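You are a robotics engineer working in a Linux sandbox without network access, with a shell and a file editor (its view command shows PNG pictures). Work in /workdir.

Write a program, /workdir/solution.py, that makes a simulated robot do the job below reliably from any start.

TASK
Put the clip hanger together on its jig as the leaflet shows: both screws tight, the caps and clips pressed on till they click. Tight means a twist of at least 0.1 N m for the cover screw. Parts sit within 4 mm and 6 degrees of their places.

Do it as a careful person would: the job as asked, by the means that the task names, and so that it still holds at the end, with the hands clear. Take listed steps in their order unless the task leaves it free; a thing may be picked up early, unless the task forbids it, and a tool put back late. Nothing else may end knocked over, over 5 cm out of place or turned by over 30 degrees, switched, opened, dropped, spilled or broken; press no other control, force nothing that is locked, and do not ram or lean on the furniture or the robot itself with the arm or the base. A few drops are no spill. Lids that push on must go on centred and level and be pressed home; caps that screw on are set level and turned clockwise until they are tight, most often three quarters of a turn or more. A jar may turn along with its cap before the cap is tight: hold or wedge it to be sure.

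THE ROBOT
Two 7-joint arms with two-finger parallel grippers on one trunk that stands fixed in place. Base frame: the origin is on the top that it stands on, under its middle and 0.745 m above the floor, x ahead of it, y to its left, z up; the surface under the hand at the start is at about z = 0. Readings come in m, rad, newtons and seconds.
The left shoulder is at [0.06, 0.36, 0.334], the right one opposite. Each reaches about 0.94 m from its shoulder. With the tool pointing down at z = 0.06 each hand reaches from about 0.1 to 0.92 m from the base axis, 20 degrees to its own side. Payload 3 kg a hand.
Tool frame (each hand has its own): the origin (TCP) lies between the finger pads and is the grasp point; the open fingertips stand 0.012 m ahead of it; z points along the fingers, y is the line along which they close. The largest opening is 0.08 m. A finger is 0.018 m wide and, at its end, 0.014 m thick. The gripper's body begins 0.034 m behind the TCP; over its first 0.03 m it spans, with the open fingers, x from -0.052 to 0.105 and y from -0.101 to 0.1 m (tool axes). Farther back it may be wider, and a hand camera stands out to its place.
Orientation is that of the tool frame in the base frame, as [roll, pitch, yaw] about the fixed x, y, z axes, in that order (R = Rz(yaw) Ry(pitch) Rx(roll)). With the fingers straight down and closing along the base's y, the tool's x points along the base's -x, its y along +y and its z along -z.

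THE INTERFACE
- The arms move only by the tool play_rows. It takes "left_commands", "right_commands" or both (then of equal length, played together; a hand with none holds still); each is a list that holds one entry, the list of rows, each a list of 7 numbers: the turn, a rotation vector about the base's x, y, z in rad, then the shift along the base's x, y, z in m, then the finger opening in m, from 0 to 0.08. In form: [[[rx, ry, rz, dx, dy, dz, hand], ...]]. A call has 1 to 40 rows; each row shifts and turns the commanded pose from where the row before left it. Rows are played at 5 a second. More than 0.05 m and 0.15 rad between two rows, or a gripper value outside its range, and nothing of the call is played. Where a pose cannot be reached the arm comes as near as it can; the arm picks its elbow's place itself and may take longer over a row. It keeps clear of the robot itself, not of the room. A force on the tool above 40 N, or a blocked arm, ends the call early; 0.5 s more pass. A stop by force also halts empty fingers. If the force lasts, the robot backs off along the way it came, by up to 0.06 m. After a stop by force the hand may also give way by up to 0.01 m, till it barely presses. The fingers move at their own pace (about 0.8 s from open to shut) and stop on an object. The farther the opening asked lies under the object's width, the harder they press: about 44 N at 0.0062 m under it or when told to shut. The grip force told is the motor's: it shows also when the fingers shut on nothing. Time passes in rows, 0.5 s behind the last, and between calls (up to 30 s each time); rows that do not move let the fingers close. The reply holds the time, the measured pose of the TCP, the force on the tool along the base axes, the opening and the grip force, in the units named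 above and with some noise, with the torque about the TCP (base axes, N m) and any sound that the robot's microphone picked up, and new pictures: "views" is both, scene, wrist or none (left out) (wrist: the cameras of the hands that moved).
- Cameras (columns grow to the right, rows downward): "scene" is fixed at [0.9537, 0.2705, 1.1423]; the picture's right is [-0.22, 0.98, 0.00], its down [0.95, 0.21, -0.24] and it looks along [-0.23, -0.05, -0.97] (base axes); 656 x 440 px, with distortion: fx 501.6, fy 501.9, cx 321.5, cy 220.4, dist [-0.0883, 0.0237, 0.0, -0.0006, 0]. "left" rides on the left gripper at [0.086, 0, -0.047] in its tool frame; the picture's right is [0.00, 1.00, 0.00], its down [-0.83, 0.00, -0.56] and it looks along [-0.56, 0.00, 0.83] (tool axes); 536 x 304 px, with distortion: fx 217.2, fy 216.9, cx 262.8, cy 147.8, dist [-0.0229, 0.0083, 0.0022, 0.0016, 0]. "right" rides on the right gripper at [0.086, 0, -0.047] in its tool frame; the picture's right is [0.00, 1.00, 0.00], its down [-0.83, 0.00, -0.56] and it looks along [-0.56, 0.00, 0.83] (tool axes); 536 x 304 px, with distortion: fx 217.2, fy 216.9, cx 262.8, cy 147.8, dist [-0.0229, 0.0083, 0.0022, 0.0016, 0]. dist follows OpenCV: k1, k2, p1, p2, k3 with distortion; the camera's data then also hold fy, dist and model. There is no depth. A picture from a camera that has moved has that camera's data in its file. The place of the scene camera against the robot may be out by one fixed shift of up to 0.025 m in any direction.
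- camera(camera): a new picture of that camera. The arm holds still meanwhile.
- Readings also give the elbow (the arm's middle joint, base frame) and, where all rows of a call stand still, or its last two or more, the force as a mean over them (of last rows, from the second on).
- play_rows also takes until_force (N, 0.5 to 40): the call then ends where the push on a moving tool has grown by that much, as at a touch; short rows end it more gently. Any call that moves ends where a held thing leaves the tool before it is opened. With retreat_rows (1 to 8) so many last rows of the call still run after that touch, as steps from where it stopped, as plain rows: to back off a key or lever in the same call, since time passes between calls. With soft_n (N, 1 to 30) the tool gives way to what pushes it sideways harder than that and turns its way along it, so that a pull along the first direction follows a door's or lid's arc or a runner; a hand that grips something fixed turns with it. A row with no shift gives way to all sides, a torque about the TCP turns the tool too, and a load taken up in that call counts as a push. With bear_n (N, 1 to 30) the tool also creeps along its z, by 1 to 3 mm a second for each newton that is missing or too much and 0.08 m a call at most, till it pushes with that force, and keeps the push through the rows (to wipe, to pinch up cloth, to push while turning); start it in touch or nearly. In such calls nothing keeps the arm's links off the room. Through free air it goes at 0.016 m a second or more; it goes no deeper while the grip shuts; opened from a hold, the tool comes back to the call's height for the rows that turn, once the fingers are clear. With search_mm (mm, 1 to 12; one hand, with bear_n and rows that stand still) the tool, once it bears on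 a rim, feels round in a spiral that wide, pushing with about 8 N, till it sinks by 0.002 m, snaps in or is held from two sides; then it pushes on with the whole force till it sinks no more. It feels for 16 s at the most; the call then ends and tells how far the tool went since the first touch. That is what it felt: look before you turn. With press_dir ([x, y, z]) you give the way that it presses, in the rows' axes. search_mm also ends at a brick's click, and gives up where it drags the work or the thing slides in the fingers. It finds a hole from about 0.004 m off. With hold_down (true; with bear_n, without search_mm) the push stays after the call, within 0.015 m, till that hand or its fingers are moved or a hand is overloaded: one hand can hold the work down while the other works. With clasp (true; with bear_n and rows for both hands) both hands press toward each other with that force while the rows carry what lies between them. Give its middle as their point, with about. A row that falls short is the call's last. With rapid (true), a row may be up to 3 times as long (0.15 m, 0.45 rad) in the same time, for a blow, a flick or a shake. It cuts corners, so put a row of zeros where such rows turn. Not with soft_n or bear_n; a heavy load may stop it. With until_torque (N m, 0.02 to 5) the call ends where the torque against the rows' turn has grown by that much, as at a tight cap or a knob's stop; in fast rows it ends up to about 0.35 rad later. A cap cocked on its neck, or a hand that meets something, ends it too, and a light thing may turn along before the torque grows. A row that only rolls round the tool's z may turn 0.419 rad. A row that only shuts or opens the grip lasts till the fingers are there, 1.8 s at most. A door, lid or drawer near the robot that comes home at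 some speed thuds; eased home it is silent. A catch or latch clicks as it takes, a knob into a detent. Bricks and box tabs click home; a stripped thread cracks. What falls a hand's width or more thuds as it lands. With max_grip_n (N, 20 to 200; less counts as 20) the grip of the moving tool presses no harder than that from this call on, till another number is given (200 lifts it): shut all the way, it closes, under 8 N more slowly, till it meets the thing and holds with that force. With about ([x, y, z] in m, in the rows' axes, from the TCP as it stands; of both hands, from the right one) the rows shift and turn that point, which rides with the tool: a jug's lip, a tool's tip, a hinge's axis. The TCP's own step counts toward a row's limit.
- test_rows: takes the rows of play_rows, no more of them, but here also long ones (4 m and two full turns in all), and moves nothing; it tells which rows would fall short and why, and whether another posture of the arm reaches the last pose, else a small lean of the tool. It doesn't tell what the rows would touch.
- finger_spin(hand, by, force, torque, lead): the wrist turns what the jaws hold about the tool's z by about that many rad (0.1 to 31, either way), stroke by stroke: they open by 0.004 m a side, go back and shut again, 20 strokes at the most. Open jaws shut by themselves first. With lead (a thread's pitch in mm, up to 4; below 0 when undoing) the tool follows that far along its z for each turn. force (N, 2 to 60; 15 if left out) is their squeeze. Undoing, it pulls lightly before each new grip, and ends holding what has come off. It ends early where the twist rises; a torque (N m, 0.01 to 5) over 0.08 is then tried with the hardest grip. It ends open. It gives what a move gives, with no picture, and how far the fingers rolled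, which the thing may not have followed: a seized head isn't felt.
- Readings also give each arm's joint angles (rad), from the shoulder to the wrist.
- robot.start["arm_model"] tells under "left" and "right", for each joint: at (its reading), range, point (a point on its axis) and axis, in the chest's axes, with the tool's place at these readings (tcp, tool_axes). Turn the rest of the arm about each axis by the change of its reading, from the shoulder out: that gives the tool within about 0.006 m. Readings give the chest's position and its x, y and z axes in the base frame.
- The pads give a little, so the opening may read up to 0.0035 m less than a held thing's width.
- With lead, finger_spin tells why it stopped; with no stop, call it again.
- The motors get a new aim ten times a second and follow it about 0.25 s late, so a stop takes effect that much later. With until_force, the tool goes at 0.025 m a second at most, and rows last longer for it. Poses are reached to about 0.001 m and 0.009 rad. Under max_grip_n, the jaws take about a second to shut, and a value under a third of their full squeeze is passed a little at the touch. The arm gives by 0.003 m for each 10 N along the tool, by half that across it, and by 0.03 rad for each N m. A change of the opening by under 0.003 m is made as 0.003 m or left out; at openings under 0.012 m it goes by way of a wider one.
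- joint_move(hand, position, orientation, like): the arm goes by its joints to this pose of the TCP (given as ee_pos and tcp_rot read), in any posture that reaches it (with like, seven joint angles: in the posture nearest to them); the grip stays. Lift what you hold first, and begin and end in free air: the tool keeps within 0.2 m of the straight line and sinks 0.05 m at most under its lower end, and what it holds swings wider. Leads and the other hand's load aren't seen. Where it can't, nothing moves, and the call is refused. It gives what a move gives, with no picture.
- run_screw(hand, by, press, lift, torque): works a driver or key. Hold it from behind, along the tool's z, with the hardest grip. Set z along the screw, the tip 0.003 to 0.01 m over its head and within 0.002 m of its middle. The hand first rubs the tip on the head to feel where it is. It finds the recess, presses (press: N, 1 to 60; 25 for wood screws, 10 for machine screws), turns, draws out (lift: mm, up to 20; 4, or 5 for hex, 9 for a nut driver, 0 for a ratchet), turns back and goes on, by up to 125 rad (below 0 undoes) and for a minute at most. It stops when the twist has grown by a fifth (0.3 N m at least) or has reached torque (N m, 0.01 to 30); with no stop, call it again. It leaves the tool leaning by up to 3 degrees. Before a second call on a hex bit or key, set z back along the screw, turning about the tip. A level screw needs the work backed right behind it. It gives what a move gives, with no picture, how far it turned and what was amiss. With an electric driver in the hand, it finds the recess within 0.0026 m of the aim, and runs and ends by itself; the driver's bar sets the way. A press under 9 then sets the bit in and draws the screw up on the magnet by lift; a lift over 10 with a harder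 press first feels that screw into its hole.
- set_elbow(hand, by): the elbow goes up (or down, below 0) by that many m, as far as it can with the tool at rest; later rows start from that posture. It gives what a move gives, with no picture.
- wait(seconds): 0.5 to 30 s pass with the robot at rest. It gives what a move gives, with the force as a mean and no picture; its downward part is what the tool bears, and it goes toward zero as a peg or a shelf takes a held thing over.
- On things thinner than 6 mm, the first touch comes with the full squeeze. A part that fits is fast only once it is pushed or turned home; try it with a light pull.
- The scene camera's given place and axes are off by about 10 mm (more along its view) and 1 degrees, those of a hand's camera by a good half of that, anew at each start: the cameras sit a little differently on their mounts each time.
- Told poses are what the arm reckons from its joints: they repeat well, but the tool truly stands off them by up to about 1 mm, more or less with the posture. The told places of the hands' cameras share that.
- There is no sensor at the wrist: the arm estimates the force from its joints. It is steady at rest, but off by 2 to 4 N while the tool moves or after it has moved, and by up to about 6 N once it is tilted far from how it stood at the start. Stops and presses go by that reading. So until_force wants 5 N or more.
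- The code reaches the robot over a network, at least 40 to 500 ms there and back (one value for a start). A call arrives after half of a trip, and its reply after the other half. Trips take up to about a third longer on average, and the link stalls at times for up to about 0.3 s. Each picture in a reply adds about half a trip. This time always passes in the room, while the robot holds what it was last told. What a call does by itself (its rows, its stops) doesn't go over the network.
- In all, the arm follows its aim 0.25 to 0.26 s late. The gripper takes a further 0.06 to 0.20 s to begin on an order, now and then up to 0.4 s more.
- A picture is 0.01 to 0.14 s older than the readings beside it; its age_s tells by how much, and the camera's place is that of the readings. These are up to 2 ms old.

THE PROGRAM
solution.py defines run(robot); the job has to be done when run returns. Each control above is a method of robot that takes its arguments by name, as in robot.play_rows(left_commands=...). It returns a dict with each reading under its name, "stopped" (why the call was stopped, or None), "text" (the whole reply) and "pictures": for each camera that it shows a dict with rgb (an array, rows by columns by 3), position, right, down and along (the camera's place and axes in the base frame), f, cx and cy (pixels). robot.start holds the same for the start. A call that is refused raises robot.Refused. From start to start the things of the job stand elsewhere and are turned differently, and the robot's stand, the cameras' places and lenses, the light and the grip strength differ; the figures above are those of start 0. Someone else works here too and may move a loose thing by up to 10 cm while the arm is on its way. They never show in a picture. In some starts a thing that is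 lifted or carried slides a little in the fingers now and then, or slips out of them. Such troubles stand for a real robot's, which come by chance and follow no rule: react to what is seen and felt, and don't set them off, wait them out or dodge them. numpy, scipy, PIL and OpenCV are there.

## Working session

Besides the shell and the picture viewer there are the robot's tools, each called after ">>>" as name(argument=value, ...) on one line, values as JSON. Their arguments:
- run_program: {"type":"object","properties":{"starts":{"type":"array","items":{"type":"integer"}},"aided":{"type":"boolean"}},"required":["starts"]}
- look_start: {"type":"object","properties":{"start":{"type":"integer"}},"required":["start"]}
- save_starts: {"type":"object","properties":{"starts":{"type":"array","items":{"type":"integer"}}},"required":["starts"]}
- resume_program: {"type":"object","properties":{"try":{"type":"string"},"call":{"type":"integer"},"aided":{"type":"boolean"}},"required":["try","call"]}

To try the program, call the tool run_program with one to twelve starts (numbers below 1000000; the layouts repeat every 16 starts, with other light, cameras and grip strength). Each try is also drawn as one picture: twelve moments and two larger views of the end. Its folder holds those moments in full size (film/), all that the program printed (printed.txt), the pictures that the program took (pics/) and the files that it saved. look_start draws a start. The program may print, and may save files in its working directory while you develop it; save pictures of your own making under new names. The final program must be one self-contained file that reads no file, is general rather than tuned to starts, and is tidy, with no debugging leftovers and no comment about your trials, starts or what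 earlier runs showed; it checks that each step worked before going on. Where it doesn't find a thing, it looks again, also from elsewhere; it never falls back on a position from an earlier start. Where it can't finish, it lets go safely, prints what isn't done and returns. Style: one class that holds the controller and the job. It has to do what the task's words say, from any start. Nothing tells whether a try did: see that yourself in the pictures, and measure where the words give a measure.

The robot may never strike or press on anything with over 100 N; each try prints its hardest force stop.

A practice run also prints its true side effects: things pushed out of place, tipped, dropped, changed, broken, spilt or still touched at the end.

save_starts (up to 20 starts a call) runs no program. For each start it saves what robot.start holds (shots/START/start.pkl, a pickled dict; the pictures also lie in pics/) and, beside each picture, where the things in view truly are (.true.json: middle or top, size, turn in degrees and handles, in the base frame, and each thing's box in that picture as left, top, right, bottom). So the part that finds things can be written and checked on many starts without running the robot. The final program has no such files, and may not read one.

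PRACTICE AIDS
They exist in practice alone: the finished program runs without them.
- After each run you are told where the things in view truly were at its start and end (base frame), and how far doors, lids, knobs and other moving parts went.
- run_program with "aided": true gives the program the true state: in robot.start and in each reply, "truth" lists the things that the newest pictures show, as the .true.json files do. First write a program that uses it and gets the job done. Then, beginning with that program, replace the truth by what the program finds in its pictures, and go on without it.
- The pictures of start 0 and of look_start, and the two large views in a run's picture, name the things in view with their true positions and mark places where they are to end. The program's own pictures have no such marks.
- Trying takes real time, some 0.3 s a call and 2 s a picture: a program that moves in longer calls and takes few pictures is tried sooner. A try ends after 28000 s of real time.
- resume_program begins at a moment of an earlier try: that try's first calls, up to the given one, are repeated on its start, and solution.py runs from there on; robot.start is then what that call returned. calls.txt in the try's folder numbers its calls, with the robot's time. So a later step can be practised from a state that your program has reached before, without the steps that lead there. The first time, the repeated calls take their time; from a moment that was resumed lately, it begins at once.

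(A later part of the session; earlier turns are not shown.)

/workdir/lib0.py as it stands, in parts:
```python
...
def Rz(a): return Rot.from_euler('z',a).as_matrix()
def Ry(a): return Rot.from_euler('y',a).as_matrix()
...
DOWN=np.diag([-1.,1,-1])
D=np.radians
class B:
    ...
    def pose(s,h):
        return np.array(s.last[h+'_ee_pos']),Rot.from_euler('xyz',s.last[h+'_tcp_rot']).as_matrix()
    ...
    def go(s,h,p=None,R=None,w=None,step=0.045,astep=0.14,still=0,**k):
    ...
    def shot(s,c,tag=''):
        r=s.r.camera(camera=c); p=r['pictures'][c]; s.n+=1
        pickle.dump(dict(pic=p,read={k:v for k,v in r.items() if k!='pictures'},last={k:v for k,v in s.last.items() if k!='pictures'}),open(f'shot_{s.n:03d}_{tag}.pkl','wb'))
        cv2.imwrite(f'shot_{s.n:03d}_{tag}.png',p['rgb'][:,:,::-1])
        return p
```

>>> run_program(starts=[0], aided=true)

```text
start 0: the program ran to its end; ended at 20 s after 23 calls; force stops 0; side effects: none; picture: runs/002_start0/film.png
truly, at the start (base frame, m): pinned yoke middle [0.85, -0.16, 0.012], turned 89.0 degrees; brass hook middle [0.473, -0.292, 0.005], turned 87.0 degrees; left hanger arm middle [0.822, 0.209, 0.017], turned 59.0 degrees; right hanger arm middle [0.734, 0.422, 0.017], turned 21.0 degrees; yoke cover middle [0.585, -0.165, 0.021], turned 180.0 degrees; cranked trouser bar middle [0.671, 0.536, 0.008], turned 180.0 degrees; cover screw middle [0.725, -0.075, 0.004], turned -48.0 degrees; cover screw middle [0.707, -0.266, 0.012], turned 18.0 degrees; domed cap middle [0.462, -0.112, 0.008], turned -164.0 degrees; trouser clip middle [0.632, 0.637, 0.007], turned 163.0 degrees; domed cap middle [0.505, 0.186, 0.008], turned -133.0 degrees; trouser clip middle [0.475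, 0.336, 0.007], turned -39.0 degrees; fittings board middle [0.667, -0.205, 0.009], turned 90.0 degrees; stubby screwdriver middle [0.501, 0.636, 0.052], turned -77.0 degrees; leaflet middle [0.307, 0.21, 0.133], turned 95.0 degrees; screwdriver stand middle [0.5, 0.638, 0.019], turned 106.0 degrees
truly, at the end (base frame, m): pinned yoke middle [0.85, -0.16, 0.012], turned 89.0 degrees; brass hook middle [0.473, -0.292, 0.005], turned 87.0 degrees; left hanger arm middle [0.822, 0.209, 0.017], turned 59.0 degrees; right hanger arm middle [0.734, 0.422, 0.017], turned 21.0 degrees; yoke cover middle [0.585, -0.165, 0.021], turned 180.0 degrees; cranked trouser bar middle [0.671, 0.536, 0.008], turned 180.0 degrees; cover screw middle [0.725, -0.075, 0.004], turned -48.0 degrees; cover screw middle [0.707, -0.266, 0.012], turned 18.0 degrees; domed cap middle [0.462, -0.112, 0.008], turned -164.0 degrees; trouser clip middle [0.632, 0.637, 0.007], turned 163.0 degrees; domed cap middle [0.505, 0.186, 0.008], turned -133.0 degrees; trouser clip middle [0.475, 0.336, 0.007], turned -39.0 degrees; leaflet middle [0.307, 0.21, 0.133], turned 95.0 degrees; fittings board middle [0.667, -0.205, 0.009], turned 90.0 degrees; stubby screwdriver middle [0.501, 0.636, 0.052], turned -77.0 degrees; screwdriver stand middle [0.5, 0.638, 0.019], turned 106.0 degrees
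sp_force: 0.1
left_joint angles: [-0.023, -0.089, -0.017, 2.124, 0.0, 1.11, -0.037]
left_elbow: [0.1142, 0.363, 0.656]
right_ee_pos: [0.5007, -0.2991, 0.2999]
right_tcp_rot: [3.141, 0.0, -3.142]
right_contact_force: [0.8, -1.0, -1.0]
right_torque: [0.1, 0.14, -0.01]
right_gripper_width: 0.08
right_grasp_force: 0.1
right_joint angles: [0.241, -0.271, -0.099, 2.454, -0.033, 0.956, 0.164]
right_elbow: [0.057, -0.3689, 0.66]
right joints allow a turn about the tool's z of: [1.92, -4.538]
chest position: [-0.0001, 0.0, 0.3339]
chest axes: [[1.0, 0.0, 0.0], [0.0, 1.0, 0.0], [0.0, 0.0, 1.0]]
{'stopped': None, 'time_s': 2.6, 'left_ee_pos': [0.5815, 0.3804, 0.3513], 'left_tcp_rot': [-3.14, -0.002, -3.14], 'left_contact_force': [-0.2, -0.6, -0.8], 'left_torque': [0.19, 0.01, 0.02], 'left_gripper_width': 0.08, 'left_grasp_force': 0.1, 'left_joint angles': [-0.023, -0.089, -0.017, 2.124, 0.0, 1.11, -0.037], 'left_elbow': [0.1142, 0.363, 0.656], 'right_ee_pos': [0.5007, -0.2991, 0.2999], 'right_tcp_rot': [3.141, 0.0, -3.142], 'right_contact_force': [0.8, -1.0, -1.0], 'right_torque': [0.1, 0.14, -0.01], 'right_gripper_width': 0.08, 'right_grasp_force': 0.1, 'right_joint angles': [0.241, -0.271, -0.099, 2.454, -0.033, 0.956, 0.164], 'right_elbow': [0.057, -0.3689, 0.66], "right joints allow a turn about the tool's z of": [1.92, -4.538], 'chest position': [-0.0001, 0.0, 0.3339], 'chest axes': [[1.0, 0.0, 0.0], [0.0, 1.0, 0.0], [0.0, 0.0, 1.0]], 'pictures': {}}
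[0.023, -0.099, 0.194, 2.272, 0.026, 0.965, 1.775]
[-1.677, -1.726, 1.101, 2.142, 1.443, 2.051, 2.075]
time_s: 9.6
left_ee_pos: [0.5487, 0.2509, 0.2985]
left_tcp_rot: [3.135, 0.01, -0.396]
left_contact_force: [-2.1, -1.4, 0.7]
left_torque: [0.46, -0.31, -0.06]
left_gripper_width: 0.08
left_grasp_force: 0.0
left_joint angles: [-1.677, -1.723, 1.107, 2.14, 1.438, 2.054, 2.073]
left_elbow: [0.167, 0.052, 0.3229]
left hand out of reach, approached as far as the arm can: row 1 (row 1: joint 2, 7 at its end (1 is at the shoulder); short by 0.023 m and 0.105 rad)
right_ee_pos: [0.5006, -0.2991, 0.2999]
right_tcp_rot: [3.141, 0.0, -3.142]
right_contact_force: [0.5, -1.1, -1.1]
right_torque: [0.13, 0.1, 0.01]
right_gripper_width: 0.08
right_grasp_force: 0.1
right_joint angles: [0.241, -0.271, -0.099, 2.454, -0.033, 0.956, 0.164]
right_elbow: [0.057, -0.3689, 0.66]
left joints allow a turn about the tool's z of: [5.76, 0.0]
chest position: [-0.0001, 0.0, 0.3339]
chest axes: [[1.0, 0.0, 0.0], [0.0, 1.0, 0.0], [0.0, 0.0, 1.0]]
```

```bash
cd /workdir; ls runs/*/ ; head -c 3000 runs/002_start0/printed.txt; cat runs/002_start0/calls.txt | cut -c1-200 | head
```

```text
calls.txt
film
film.png
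pics
printed.txt
shot_001_leaf.pkl
shot_001_leaf.png
shot_002_leaf.pkl
shot_002_leaf.png
shot_003_leaf.pkl
shot_003_leaf.png
shot_004_leaf.pkl
shot_004_leaf.png
shot_005_leaf.pkl
shot_005_leaf.png
shot_006_leaf.pkl
shot_006_leaf.png
shot_007_leaf.pkl
shot_007_leaf.png
shot_008_leaf.pkl
shot_008_leaf.png
shot_009_leaf.pkl
shot_009_leaf.png
shot_010_leaf.pkl
shot_010_leaf.png
solution.py
dict_keys(['stopped', 'text', 'time_s', 'left_ee_pos', 'left_tcp_rot', 'left_contact_force', 'left_torque', 'left_gripper_width', 'left_grasp_force', 'left_joint angles', 'left_elbow', 'right_ee_pos', 'right_tcp_rot', 'right_contact_force', 'right_torque', 'right_gripper_width', 'right_grasp_force', 'right_joint angles', 'right_elbow', 'chest position', 'chest axes', 'truth', 'pictures', 'arm_model'])
[{'name': 'pinned yoke', 'centre': [0.85, -0.16, 0.012], 'size': [0.11, 0.034, 0.023], 'yaw': 89.0, 'tilt': 0, 'foot_top_z': [0.0, 0.023]}, {'name': 'brass hook', 'centre': [0.473, -0.292, 0.005], 'size': [0.054, 0.121, 0.014], 'yaw': 87.0, 'tilt': 3, 'foot_top_z': [-0.005, 0.016]}, {'name': 'left hanger arm', 'centre': [0.822, 0.209, 0.017], 'size': [0.175, 0.093, 0.033], 'yaw': 59.0, 'tilt': 0, 'foot_top_z': [0.0, 0.033]}, {'name': 'right hanger arm', 'centre': [0.734, 0.422, 0.017], 'size': [0.175, 0.093, 0.033], 'yaw': 21.0, 'tilt': 0, 'foot_top_z': [0.0, 0.033]}, {'name': 'yoke cover', 'centre': [0.585, -0.165, 0.021], 'size': [0.11, 0.034, 0.005], 'yaw': 180.0, 'tilt': 0, 'foot_top_z': [0.018, 0.023]}, {'name': 'cranked trouser bar', 'centre': [0.671, 0.536, 0.008], 'size': [0.354, 0.045, 0.015], 'yaw': 180.0, 'tilt': 0, 'foot_top_z': [0.0, 0.015]}, {'name': 'cover screw', 'centre': [0.725, -0.075, 0.004], 'size': [0.011, 0.011, 0.015], 'yaw': -48.0, 'tilt': 74, 'foot_top_z': [-0.004, 0.013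]}, {'name': 'cover screw', 'centre': [0.707, -0.266, 0.012], 'size': [0.011, 0.011, 0.015], 'yaw': 18.0, 'tilt': 74, 'foot_top_z': [0.004, 0.021]}, {'name': 'domed cap', 'centre': [0.462, -0.112, 0.008], 'size': [0.016, 0.016, 0.016], 'yaw': -164.0, 'tilt': 0, 'foot_top_z': [0.0, 0.016]}, {'name': 'trouser clip', 'centre': [0.632, 0.637, 0.007], 'size': [0.024, 0.064, 0.014], 'yaw': 163.0, 'tilt': 0, 'foot_top_z': [0.0, 0.014]}, {'name': 'domed cap', 'centre': [0.505, 0.186, 0.008], 'size': [0.016, 0.016, 0.016], 'yaw': -133.0, 'tilt': 0, 'foot_top_z': [0.0, 0.016]}, {'name': 'trouser clip', 'centre': [0.475, 0.336, 0.007], 'size': [0.024, 0.064, 0.014], 'yaw': -39.0, 'tilt': 0, 'foot_top_z': [0.0, 0.014]}, {'name': 'fittings board', 'centre': [0.667, -0.205, 0.009], 'size': [0.14, 0.295, 0.018], 'yaw': 90.0, 'tilt': 0, 'foot_top_z': [0.0, 0.018]}, {'name': 'stubby screwdriver', 'centre': [0.501, 0.636, 0.052], 'size': [0.095, 0.036, 0.033], 'yaw': -77.0, 'tilt': 82, 'foot_top_z': [0.003, 0.102], 'handles': [[0.5, 0.64, 0.078]]}, {'name': 'leaflet', 'centre': [0.307, 0.21, 0.133], 'size': [0.42, 0.193, 0.265], 'yaw': 95.0, 'tilt': 0, 'foot_top_z': [0.0, 0.265]}, {'name': 'screwdriver stand', 'centre': [0.5, 0.638, 0.019], 'size': [0.06, 0.06, 0.038], 'yaw': 106.0, 'tilt': 0, 'foot_top_z': [0.0, 0.038]}]
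time_s: 2.6
left_ee_pos: [0.5815, 0.3804, 0.3513]
left_tcp_rot: [-3.14, -0.002, -3.14]
left_contact_force: [-0.2, -0.6, -0.8]
left_torque: [0.19, 0.01, 0.02]
left_gripper_width: 0.08
left_grasp_force: 0.1
left_joint angles: [-0.023, -0.089, -0.017, 2.124, 0.1 2.6 s play_rows
2 5.6 s play_rows
3 8.8 s play_rows
4 9.6 s play_rows
5 9.8 s camera
6 10.7 s play_rows
7 10.8 s camera
8 11.8 s play_rows
9 11.9 s camera
10 12.9 s play_rows
```

```bash
cd /workdir; cat > solution.py <<'E'
exec(open('/workdir/lib0.py').read())
def run(robot):
    b=B(robot)
    b.go('right',[0.5,-0.3,0.3])
    b.go('left',[0.6,0.25,0.25],Rz(D(-90))@DOWN)
    b.go('left',[0.6,0.25,0.25],Rz(D(-175))@DOWN)
    print(b.last['left_joint angles'])
    R=Ry(D(20))@Rz(D(-178))@DOWN
    b.go('left',[0.50,0.22,0.13],R); b.shot('left','leaf')
    print(b.last['left_joint angles'],b.last['left_ee_pos'])
    for z in (0.20,0.13,0.06):
      for y in (0.33,0.21,0.09):
        b.go('left',[0.445-(z-0.06)*0.3-(y-0.21)*0.087,y,z-0.03],R); b.shot('left','leaf')
        print(b.last['left_joint angles'],b.last['left_ee_pos'])
E

```

```text
(no output)
```

>>> run_program(starts=[0])

```text
start 0: the program ran to its end; ended at 28 s after 23 calls; force stops 0; side effects: none; picture: runs/003_start0/film.png
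truly, at the start (base frame, m): pinned yoke middle [0.85, -0.16, 0.012], turned 89.0 degrees; brass hook middle [0.473, -0.292, 0.005], turned 87.0 degrees; left hanger arm middle [0.822, 0.209, 0.017], turned 59.0 degrees; right hanger arm middle [0.734, 0.422, 0.017], turned 21.0 degrees; yoke cover middle [0.585, -0.165, 0.021], turned 180.0 degrees; cranked trouser bar middle [0.671, 0.536, 0.008], turned 180.0 degrees; cover screw middle [0.725, -0.075, 0.004], turned -48.0 degrees; cover screw middle [0.707, -0.266, 0.012], turned 18.0 degrees; domed cap middle [0.462, -0.112, 0.008], turned -164.0 degrees; trouser clip middle [0.632, 0.637, 0.007], turned 163.0 degrees; domed cap middle [0.505, 0.186, 0.008], turned -133.0 degrees; trouser clip middle [0.475, 0.336, 0.007], turned -39.0 degrees; fittings board middle [0.667, -0.205, 0.009], turned 90.0 degrees; stubby screwdriver middle [0.501, 0.636, 0.052], turned -77.0 degrees; leaflet middle [0.307, 0.21, 0.133], turned 95.0 degrees; screwdriver stand middle [0.5, 0.638, 0.019], turned 106.0 degrees
truly, at the end (base frame, m): pinned yoke middle [0.85, -0.16, 0.012], turned 89.0 degrees; brass hook middle [0.473, -0.292, 0.005], turned 87.0 degrees; left hanger arm middle [0.822, 0.209, 0.017], turned 59.0 degrees; right hanger arm middle [0.734, 0.422, 0.017], turned 21.0 degrees; yoke cover middle [0.585, -0.165, 0.021], turned 180.0 degrees; cranked trouser bar middle [0.671, 0.536, 0.008], turned 180.0 degrees; cover screw middle [0.725, -0.075, 0.004], turned -48.0 degrees; cover screw middle [0.707, -0.266, 0.012], turned 18.0 degrees; domed cap middle [0.462, -0.112, 0.008], turned -164.0 degrees; trouser clip middle [0.632, 0.637, 0.007], turned 163.0 degrees; domed cap middle [0.505, 0.186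, 0.008], turned -133.0 degrees; trouser clip middle [0.475, 0.336, 0.007], turned -39.0 degrees; leaflet middle [0.307, 0.21, 0.133], turned 95.0 degrees; fittings board middle [0.667, -0.205, 0.009], turned 90.0 degrees
[0.026, 0.106, 0.176, 2.161, -0.021, 0.874, -2.841]
[0.054, 0.253, 0.223, 2.279, 0.051, 0.948, -2.855] [0.5, 0.22, 0.1298]
[-0.056, -0.161, 0.138, 2.676, 0.058, 0.977, -3.074] [0.3932, 0.3299, 0.1712]
[0.093, -0.058, 0.276, 2.564, 0.162, 0.974, -2.859] [0.4027, 0.2096, 0.1698]
[0.209, 0.108, 0.382, 2.367, 0.18, 0.969, -2.637] [0.413, 0.0898, 0.1702]
[-0.056, 0.096, 0.129, 2.625, 0.024, 0.773, -3.047] [0.4151, 0.3295, 0.0997]
[0.08, 0.171, 0.264, 2.522, 0.101, 0.789, -2.847] [0.4231, 0.2117, 0.0996]
[0.215, 0.321, 0.353, 2.307, 0.098, 0.836, -2.618] [0.4341, 0.0891, 0.1004]
[-0.052, 0.346, 0.113, 2.534, -0.026, 0.607, -3.019] [0.436, 0.329, 0.0303]
[0.079, 0.41, 0.237, 2.428, 0.028, 0.648, -2.812] [0.4442, 0.2105, 0.0301]
[0.253, 0.529, 0.286, 2.222, 0.047, 0.717, -2.627] [0.4551, 0.0894, 0.0298]
```

```bash
cd /workdir; cat > mont.py <<'E'
import sys,cv2,numpy as np
# mont.py out cols scale files...
out,cols,sc=sys.argv[1],int(sys.argv[2]),float(sys.argv[3])
ims=[cv2.imread(f) for f in sys.argv[4:]]
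ims=[cv2.resize(i,None,fx=sc,fy=sc,interpolation=cv2.INTER_CUBIC) for i in ims]
h=max(i.shape[0] for i in ims);w=max(i.shape[1] for i in ims)
rows=-(-len(ims)//cols);W=np.zeros((rows*h,cols*w,3),np.uint8)
for k,(i,f) in enumerate(zip(ims,sys.argv[4:])):
    cv2.putText(i,f.split('/')[-1][:-4].replace('shot_',''),(3,14),0,0.5,(255,0,255),1)
    W[k//cols*h:k//cols*h+i.shape[0],k%cols*w:k%cols*w+i.shape[1]]=i
cv2.imwrite(out,W)
E
python3 mont.py v/a.png 3 1.2 runs/003_start0/shot_00[2-9]*.png runs/003_start0/shot_010*.png;python3 mont.py v/b.png 1 3 runs/003_start0/shot_001*.png
```

```text
(no output)
```

View /workdir/v/a.png

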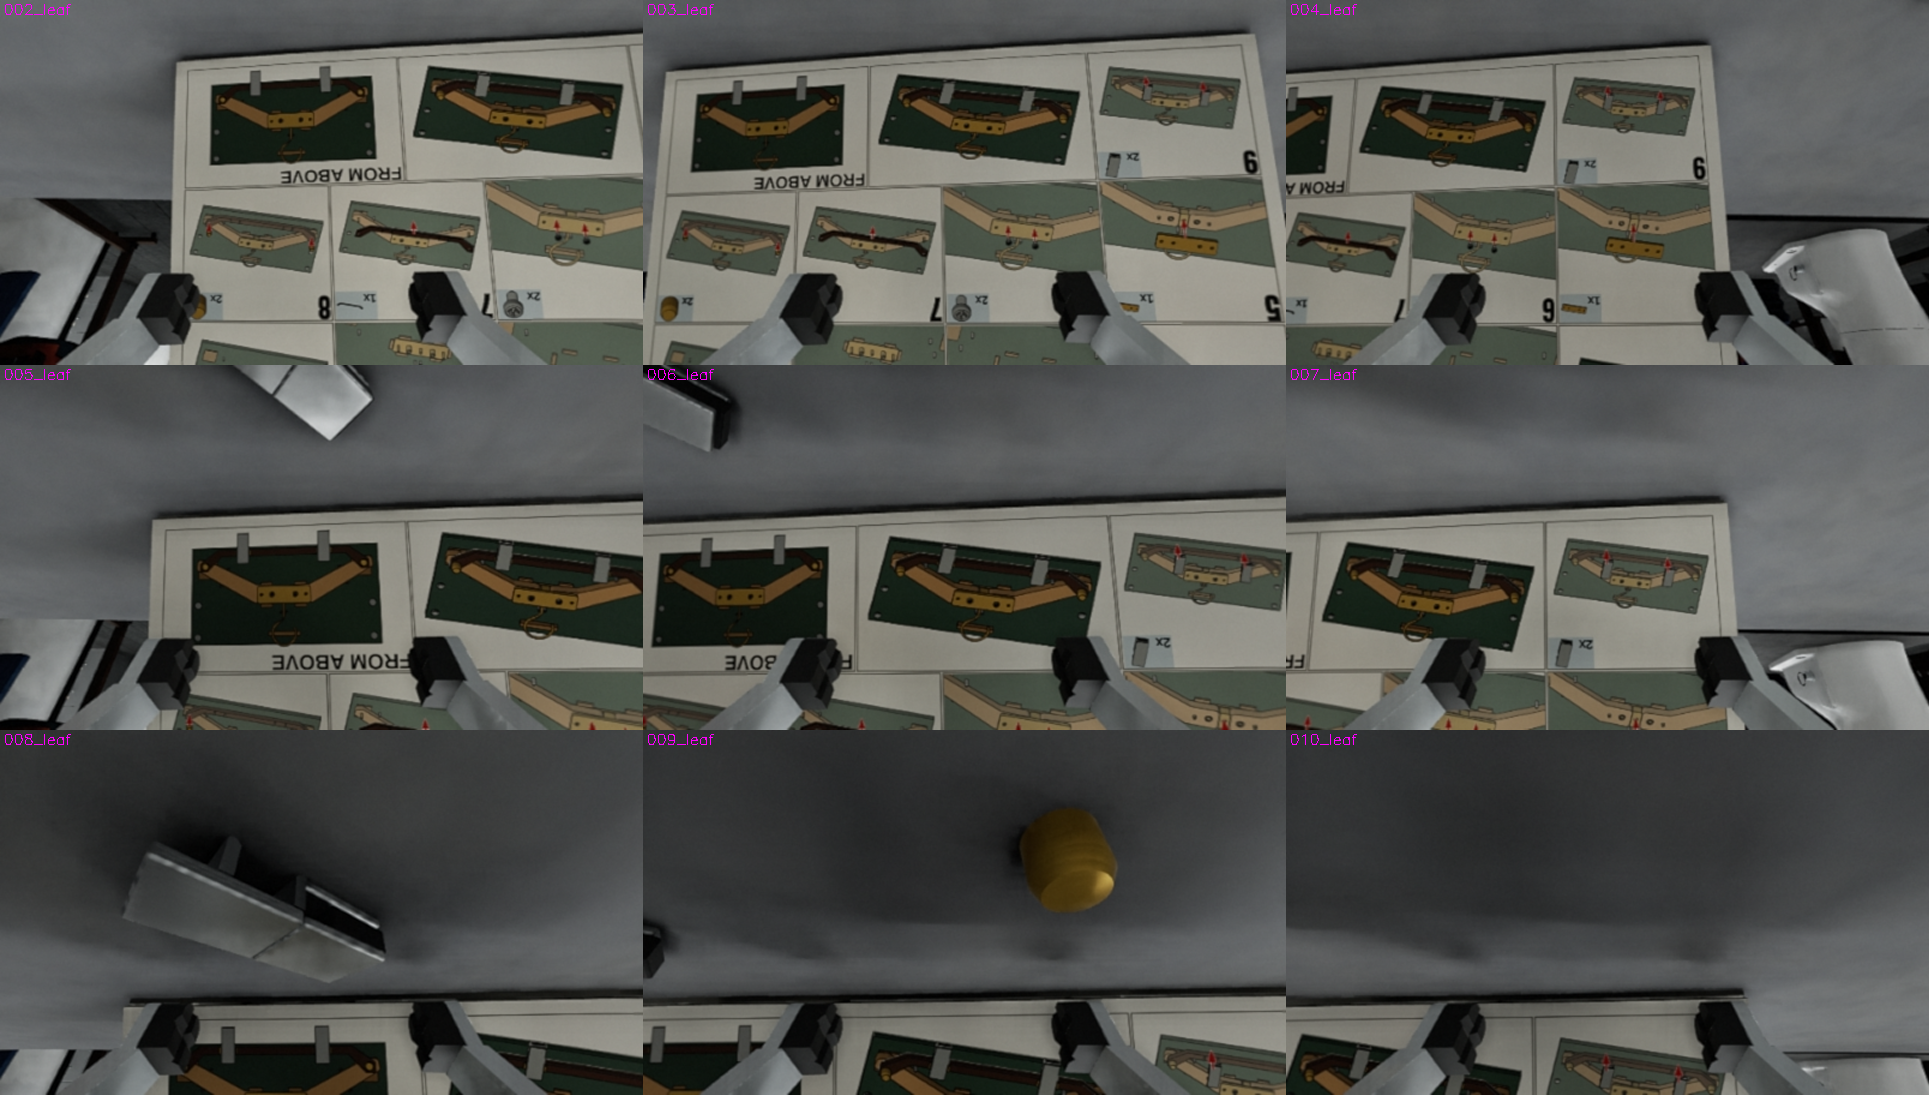

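```bash
cd /workdir; cat >> lib0.py <<'E'
CAM=np.array([0.086,0,-0.047]); ALONG=np.array([-0.5624,0,0.8269])
def lookpose(target,dist,yaw,tilt=0):
    """tilt>0 turns the camera toward straight down (34 = nadir)"""
    R=Rz(D(yaw))@Ry(D(tilt))@DOWN
    return np.array(target)-R@(CAM+ALONG*dist),R
E
cat > solution.py <<'E'
exec(open('/workdir/lib0.py').read())
def run(robot):
    b=B(robot)
    def look(h,t,dist,yaw,tilt,tag):
        p,R=lookpose(t,dist,yaw,tilt)
        r=b.go(h,p,R,still=2); 
        e=np.linalg.norm(b.pose(h)[0]-p)
        if e>0.003: print(tag,yaw,'short',e,r[h+'_joint angles'])
        b.shot(h,tag)
    b.go('right',[0.5,-0.3,0.3])
    b.go('left',[0.6,0.25,0.3],Rz(D(-90))@DOWN)
    b.go('left',[0.6,0.25,0.3],Rz(D(-175))@DOWN)
    R=Ry(D(20))@Rz(D(-178))@DOWN
    for z,x in ((0.27,0.345),(0.20,0.37)):
      for y in (0.33,0.21,0.09):
        b.go('left',[x-(y-0.21)*0.087,y,z],R,still=2); b.shot('left','leaf')
    b.go('left',[0.6,0.25,0.25],Rz(D(-175))@DOWN)
    J=[0.675,0.175,0.01]
    for yaw in (-170,-90,0,80):
        look('left',J,0.26,yaw,15,'jig')
        look('left',J,0.15,yaw,10,'jigc')
    look('left',[0.72,0.33,0.01],0.14,80,10,'jigl');look('left',[0.72,0.33,0.01],0.14,0,10,'jigl')
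    look('left',[0.72,0.03,0.01],0.14,0,10,'jigr');look('left',[0.72,0.03,0.01],0.14,-80,10,'jigr')
    for yaw in (-90,0,80): look('left',[0.734,0.422,0.015],0.15,yaw,10,'rarm')
    for yaw in (80,0,-60): look('left',[0.822,0.209,0.015],0.15,yaw,5,'larm')
    for yaw in (-90,0,80): look('left',[0.671,0.536,0.015],0.23,yaw,20,'bar')
    for x in (0.78,0.56):
      for yaw in (80,0): look('left',[x,0.53,0.015],0.17,yaw,5,'barc')
    b.go('left',[0.6,0.45,0.2])
    for yaw in (70,0,-60): look('left',[0.475,0.336,0.007],0.125,yaw,0,'clip') if yaw!=0 else look('left',[0.475,0.336,0.007],0.125,-130,0,'clip')
    b.go('left',[0.55,0.45,0.22],DOWN)
    for yaw in (0,70): look('left',[0.5,0.636,0.07],0.16,yaw,0,'driver')
    b.go('left',[0.55,0.45,0.3],DOWN)
    for yaw in (0,60,-50): look('right',[0.85,-0.16,0.01],0.13,yaw,-5,'yoke')
    for yaw in (-80,0,80): look('right',[0.585,-0.165,0.02],0.13,yaw,10,'cover')
    for yaw in (90,40,-50): look('right',[0.725,-0.075,0.004],0.11,yaw,0,'screw')
    for yaw in (-70,20,100): look('right',[0.707,-0.266,0.012],0.11,yaw,0,'screw2')
    for yaw in (90,0,-80): look('right',[0.473,-0.292,0.005],0.14,yaw,15,'hook')
    for yaw in (0,80): look('right',[0.667,-0.205,0.01],0.25,yaw,20,'board')
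E
```

```text
(no output)
```

>>> run_program(starts=[0])

```text
start 0: the program ran to its end; ended at 171 s after 113 calls; force stops 0; side effects: none; picture: runs/004_start0/film.png
truly, at the start (base frame, m): pinned yoke middle [0.85, -0.16, 0.012], turned 89.0 degrees; brass hook middle [0.473, -0.292, 0.005], turned 87.0 degrees; left hanger arm middle [0.822, 0.209, 0.017], turned 59.0 degrees; right hanger arm middle [0.734, 0.422, 0.017], turned 21.0 degrees; yoke cover middle [0.585, -0.165, 0.021], turned 180.0 degrees; cranked trouser bar middle [0.671, 0.536, 0.008], turned 180.0 degrees; cover screw middle [0.725, -0.075, 0.004], turned -48.0 degrees; cover screw middle [0.707, -0.266, 0.012], turned 18.0 degrees; domed cap middle [0.462, -0.112, 0.008], turned -164.0 degrees; trouser clip middle [0.632, 0.637, 0.007], turned 163.0 degrees; domed cap middle [0.505, 0.186, 0.008], turned -133.0 degrees; trouser clip middle [0.475, 0.336, 0.007], turned -39.0 degrees; fittings board middle [0.667, -0.205, 0.009], turned 90.0 degrees; stubby screwdriver middle [0.501, 0.636, 0.052], turned -77.0 degrees; leaflet middle [0.307, 0.21, 0.133], turned 95.0 degrees; screwdriver stand middle [0.5, 0.638, 0.019], turned 106.0 degrees
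truly, at the end (base frame, m): pinned yoke middle [0.85, -0.16, 0.012], turned 89.0 degrees; brass hook middle [0.473, -0.292, 0.005], turned 87.0 degrees; left hanger arm middle [0.822, 0.209, 0.017], turned 59.0 degrees; right hanger arm middle [0.734, 0.422, 0.017], turned 21.0 degrees; yoke cover middle [0.585, -0.165, 0.021], turned 180.0 degrees; cranked trouser bar middle [0.671, 0.536, 0.008], turned 180.0 degrees; cover screw middle [0.725, -0.075, 0.004], turned -48.0 degrees; cover screw middle [0.707, -0.266, 0.012], turned 18.0 degrees; domed cap middle [0.462, -0.112, 0.008], turned -164.0 degrees; trouser clip middle [0.632, 0.637, 0.007], turned 163.0 degrees; domed cap middle [0.505, 0.186, 0.008], turned -133.0 degrees; trouser clip middle [0.475, 0.336, 0.007], turned -39.0 degrees; fittings board middle [0.667, -0.205, 0.009], turned 90.0 degrees; stubby screwdriver middle [0.501, 0.636, 0.052], turned -77.0 degrees; screwdriver stand middle [0.5, 0.638, 0.019], turned 106.0 degrees; leaflet middle [0.307, 0.21, 0.133], turned 95.0 degrees
clip -130 short 0.012163535226342186 [1.56, 1.002, -1.283, 2.543, 1.447, 0.955, 2.075]
clip -60 short 0.016872396073691436 [1.621, 1.211, -1.337, 2.538, 1.553, 1.147, 2.07]
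```

```bash
cd /workdir; ls runs/004_start0/*.png | sed 's/.*shot_//' | tr '\n' ' '; python3 - <<'E'
import cv2,glob,numpy as np
f=sorted(glob.glob('runs/004_start0/shot_*leaf.png'))
ims=[cv2.resize(cv2.rotate(cv2.imread(x),cv2.ROTATE_180),None,fx=1.8,fy=1.8,interpolation=cv2.INTER_CUBIC) for x in f]
ims=[np.clip(i*1.4,0,255).astype(np.uint8) for i in ims]
cv2.imwrite('v/a.png',np.vstack([np.hstack([ims[2],ims[0]]),np.hstack([ims[5],ims[3]])]))
E
```

```text
runs/004_start0/film.png 001_leaf.png 002_leaf.png 003_leaf.png 004_leaf.png 005_leaf.png 006_leaf.png 007_jig.png 008_jigc.png 009_jig.png 010_jigc.png 011_jig.png 012_jigc.png 013_jig.png 014_jigc.png 015_jigl.png 016_jigl.png 017_jigr.png 018_jigr.png 019_rarm.png 020_rarm.png 021_rarm.png 022_larm.png 023_larm.png 024_larm.png 025_bar.png 026_bar.png 027_bar.png 028_barc.png 029_barc.png 030_barc.png 031_barc.png 032_clip.png 033_clip.png 034_clip.png 035_driver.png 036_driver.png 037_yoke.png 038_yoke.png 039_yoke.png 040_cover.png 041_cover.png 042_cover.png 043_screw.png 044_screw.png 045_screw.png 046_screw2.png 047_screw2.png 048_screw2.png 049_hook.png 050_hook.png 051_hook.png 052_board.png 053_board.png 
```

View /workdir/v/a.png

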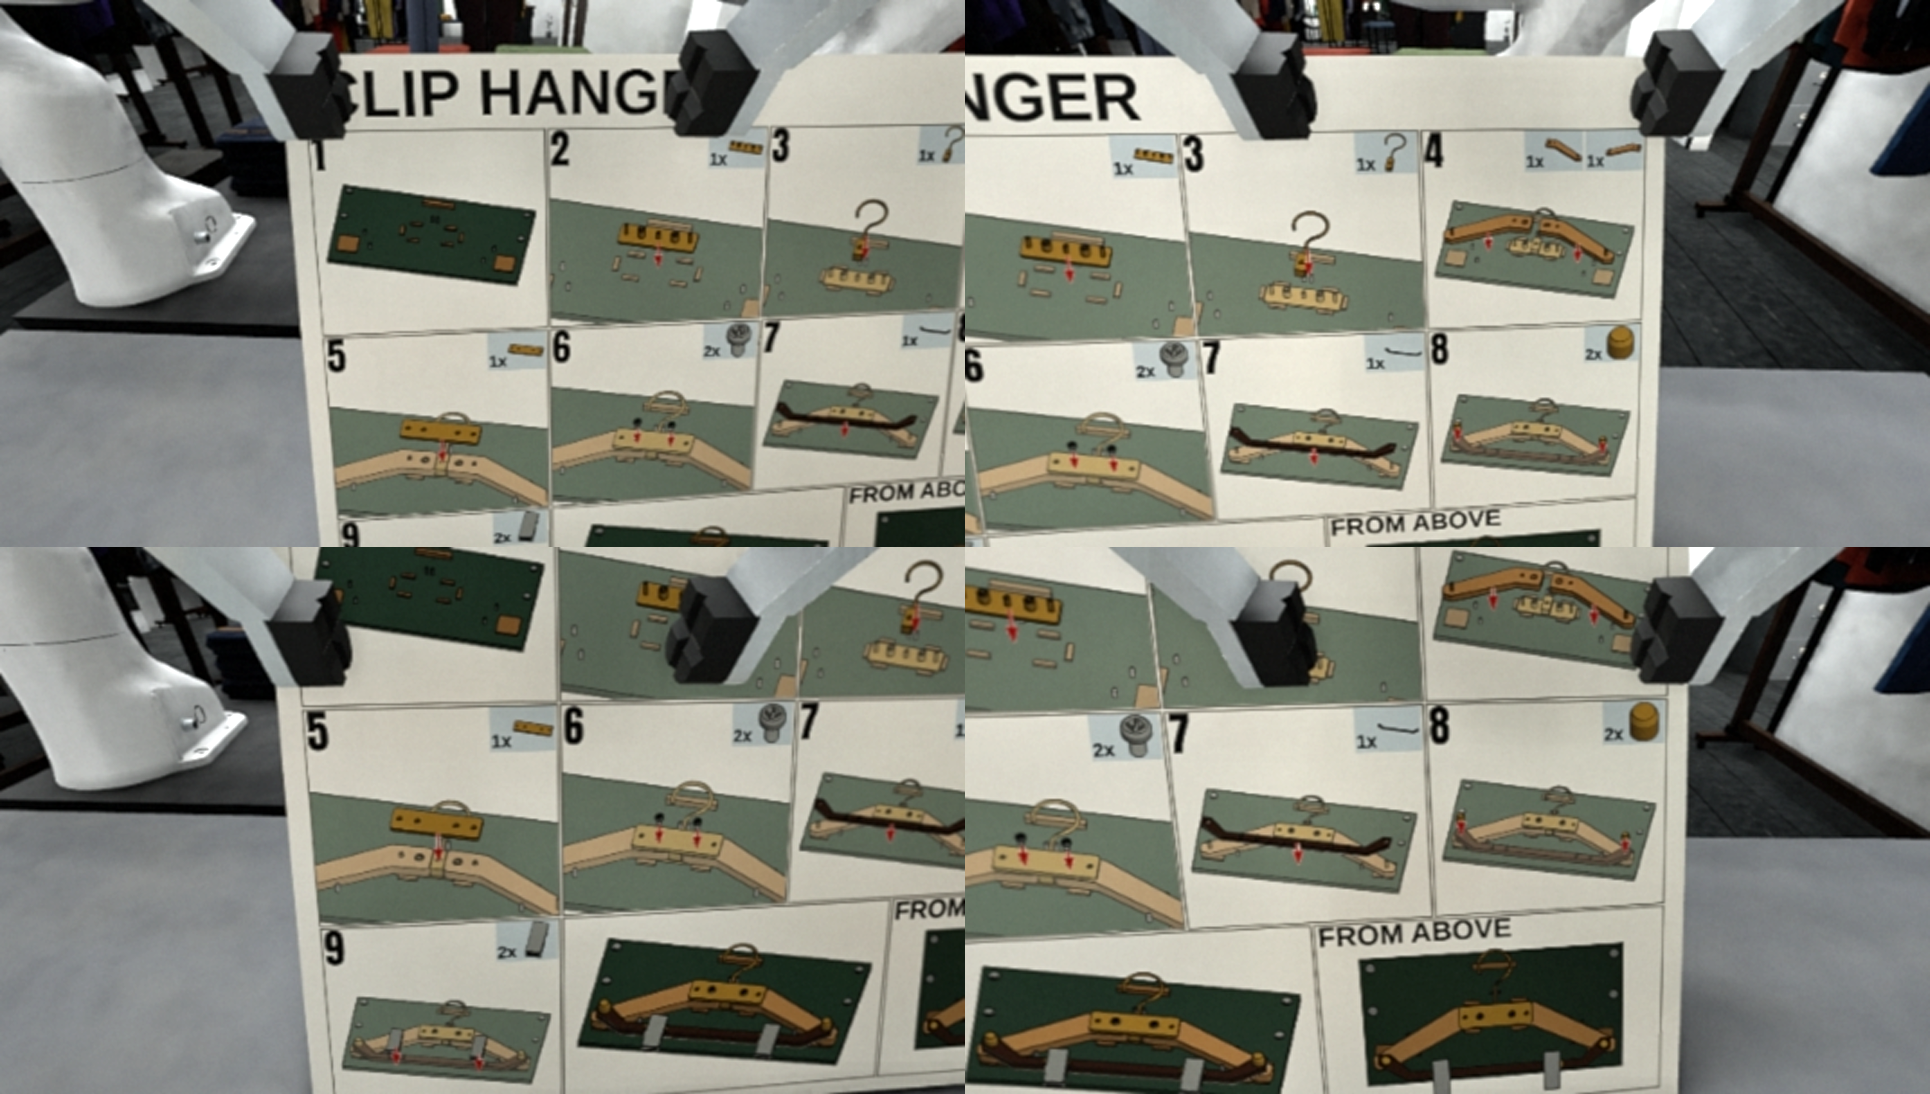

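```bash
cd /workdir; R=runs/004_start0; python3 mont.py v/a.png 3 1.2 $R/shot_007*.png $R/shot_008*.png $R/shot_011*.png $R/shot_012*.png $R/shot_015*.png $R/shot_019*.png $R/shot_021*.png $R/shot_025*.png $R/shot_028*.png; python3 mont.py v/b.png 3 1.2 $R/shot_032*.png $R/shot_035*.png $R/shot_037*.png $R/shot_038*.png $R/shot_040*.png $R/shot_043*.png $R/shot_047*.png $R/shot_049*.png $R/shot_053*.png
```

```text
(no output)
```

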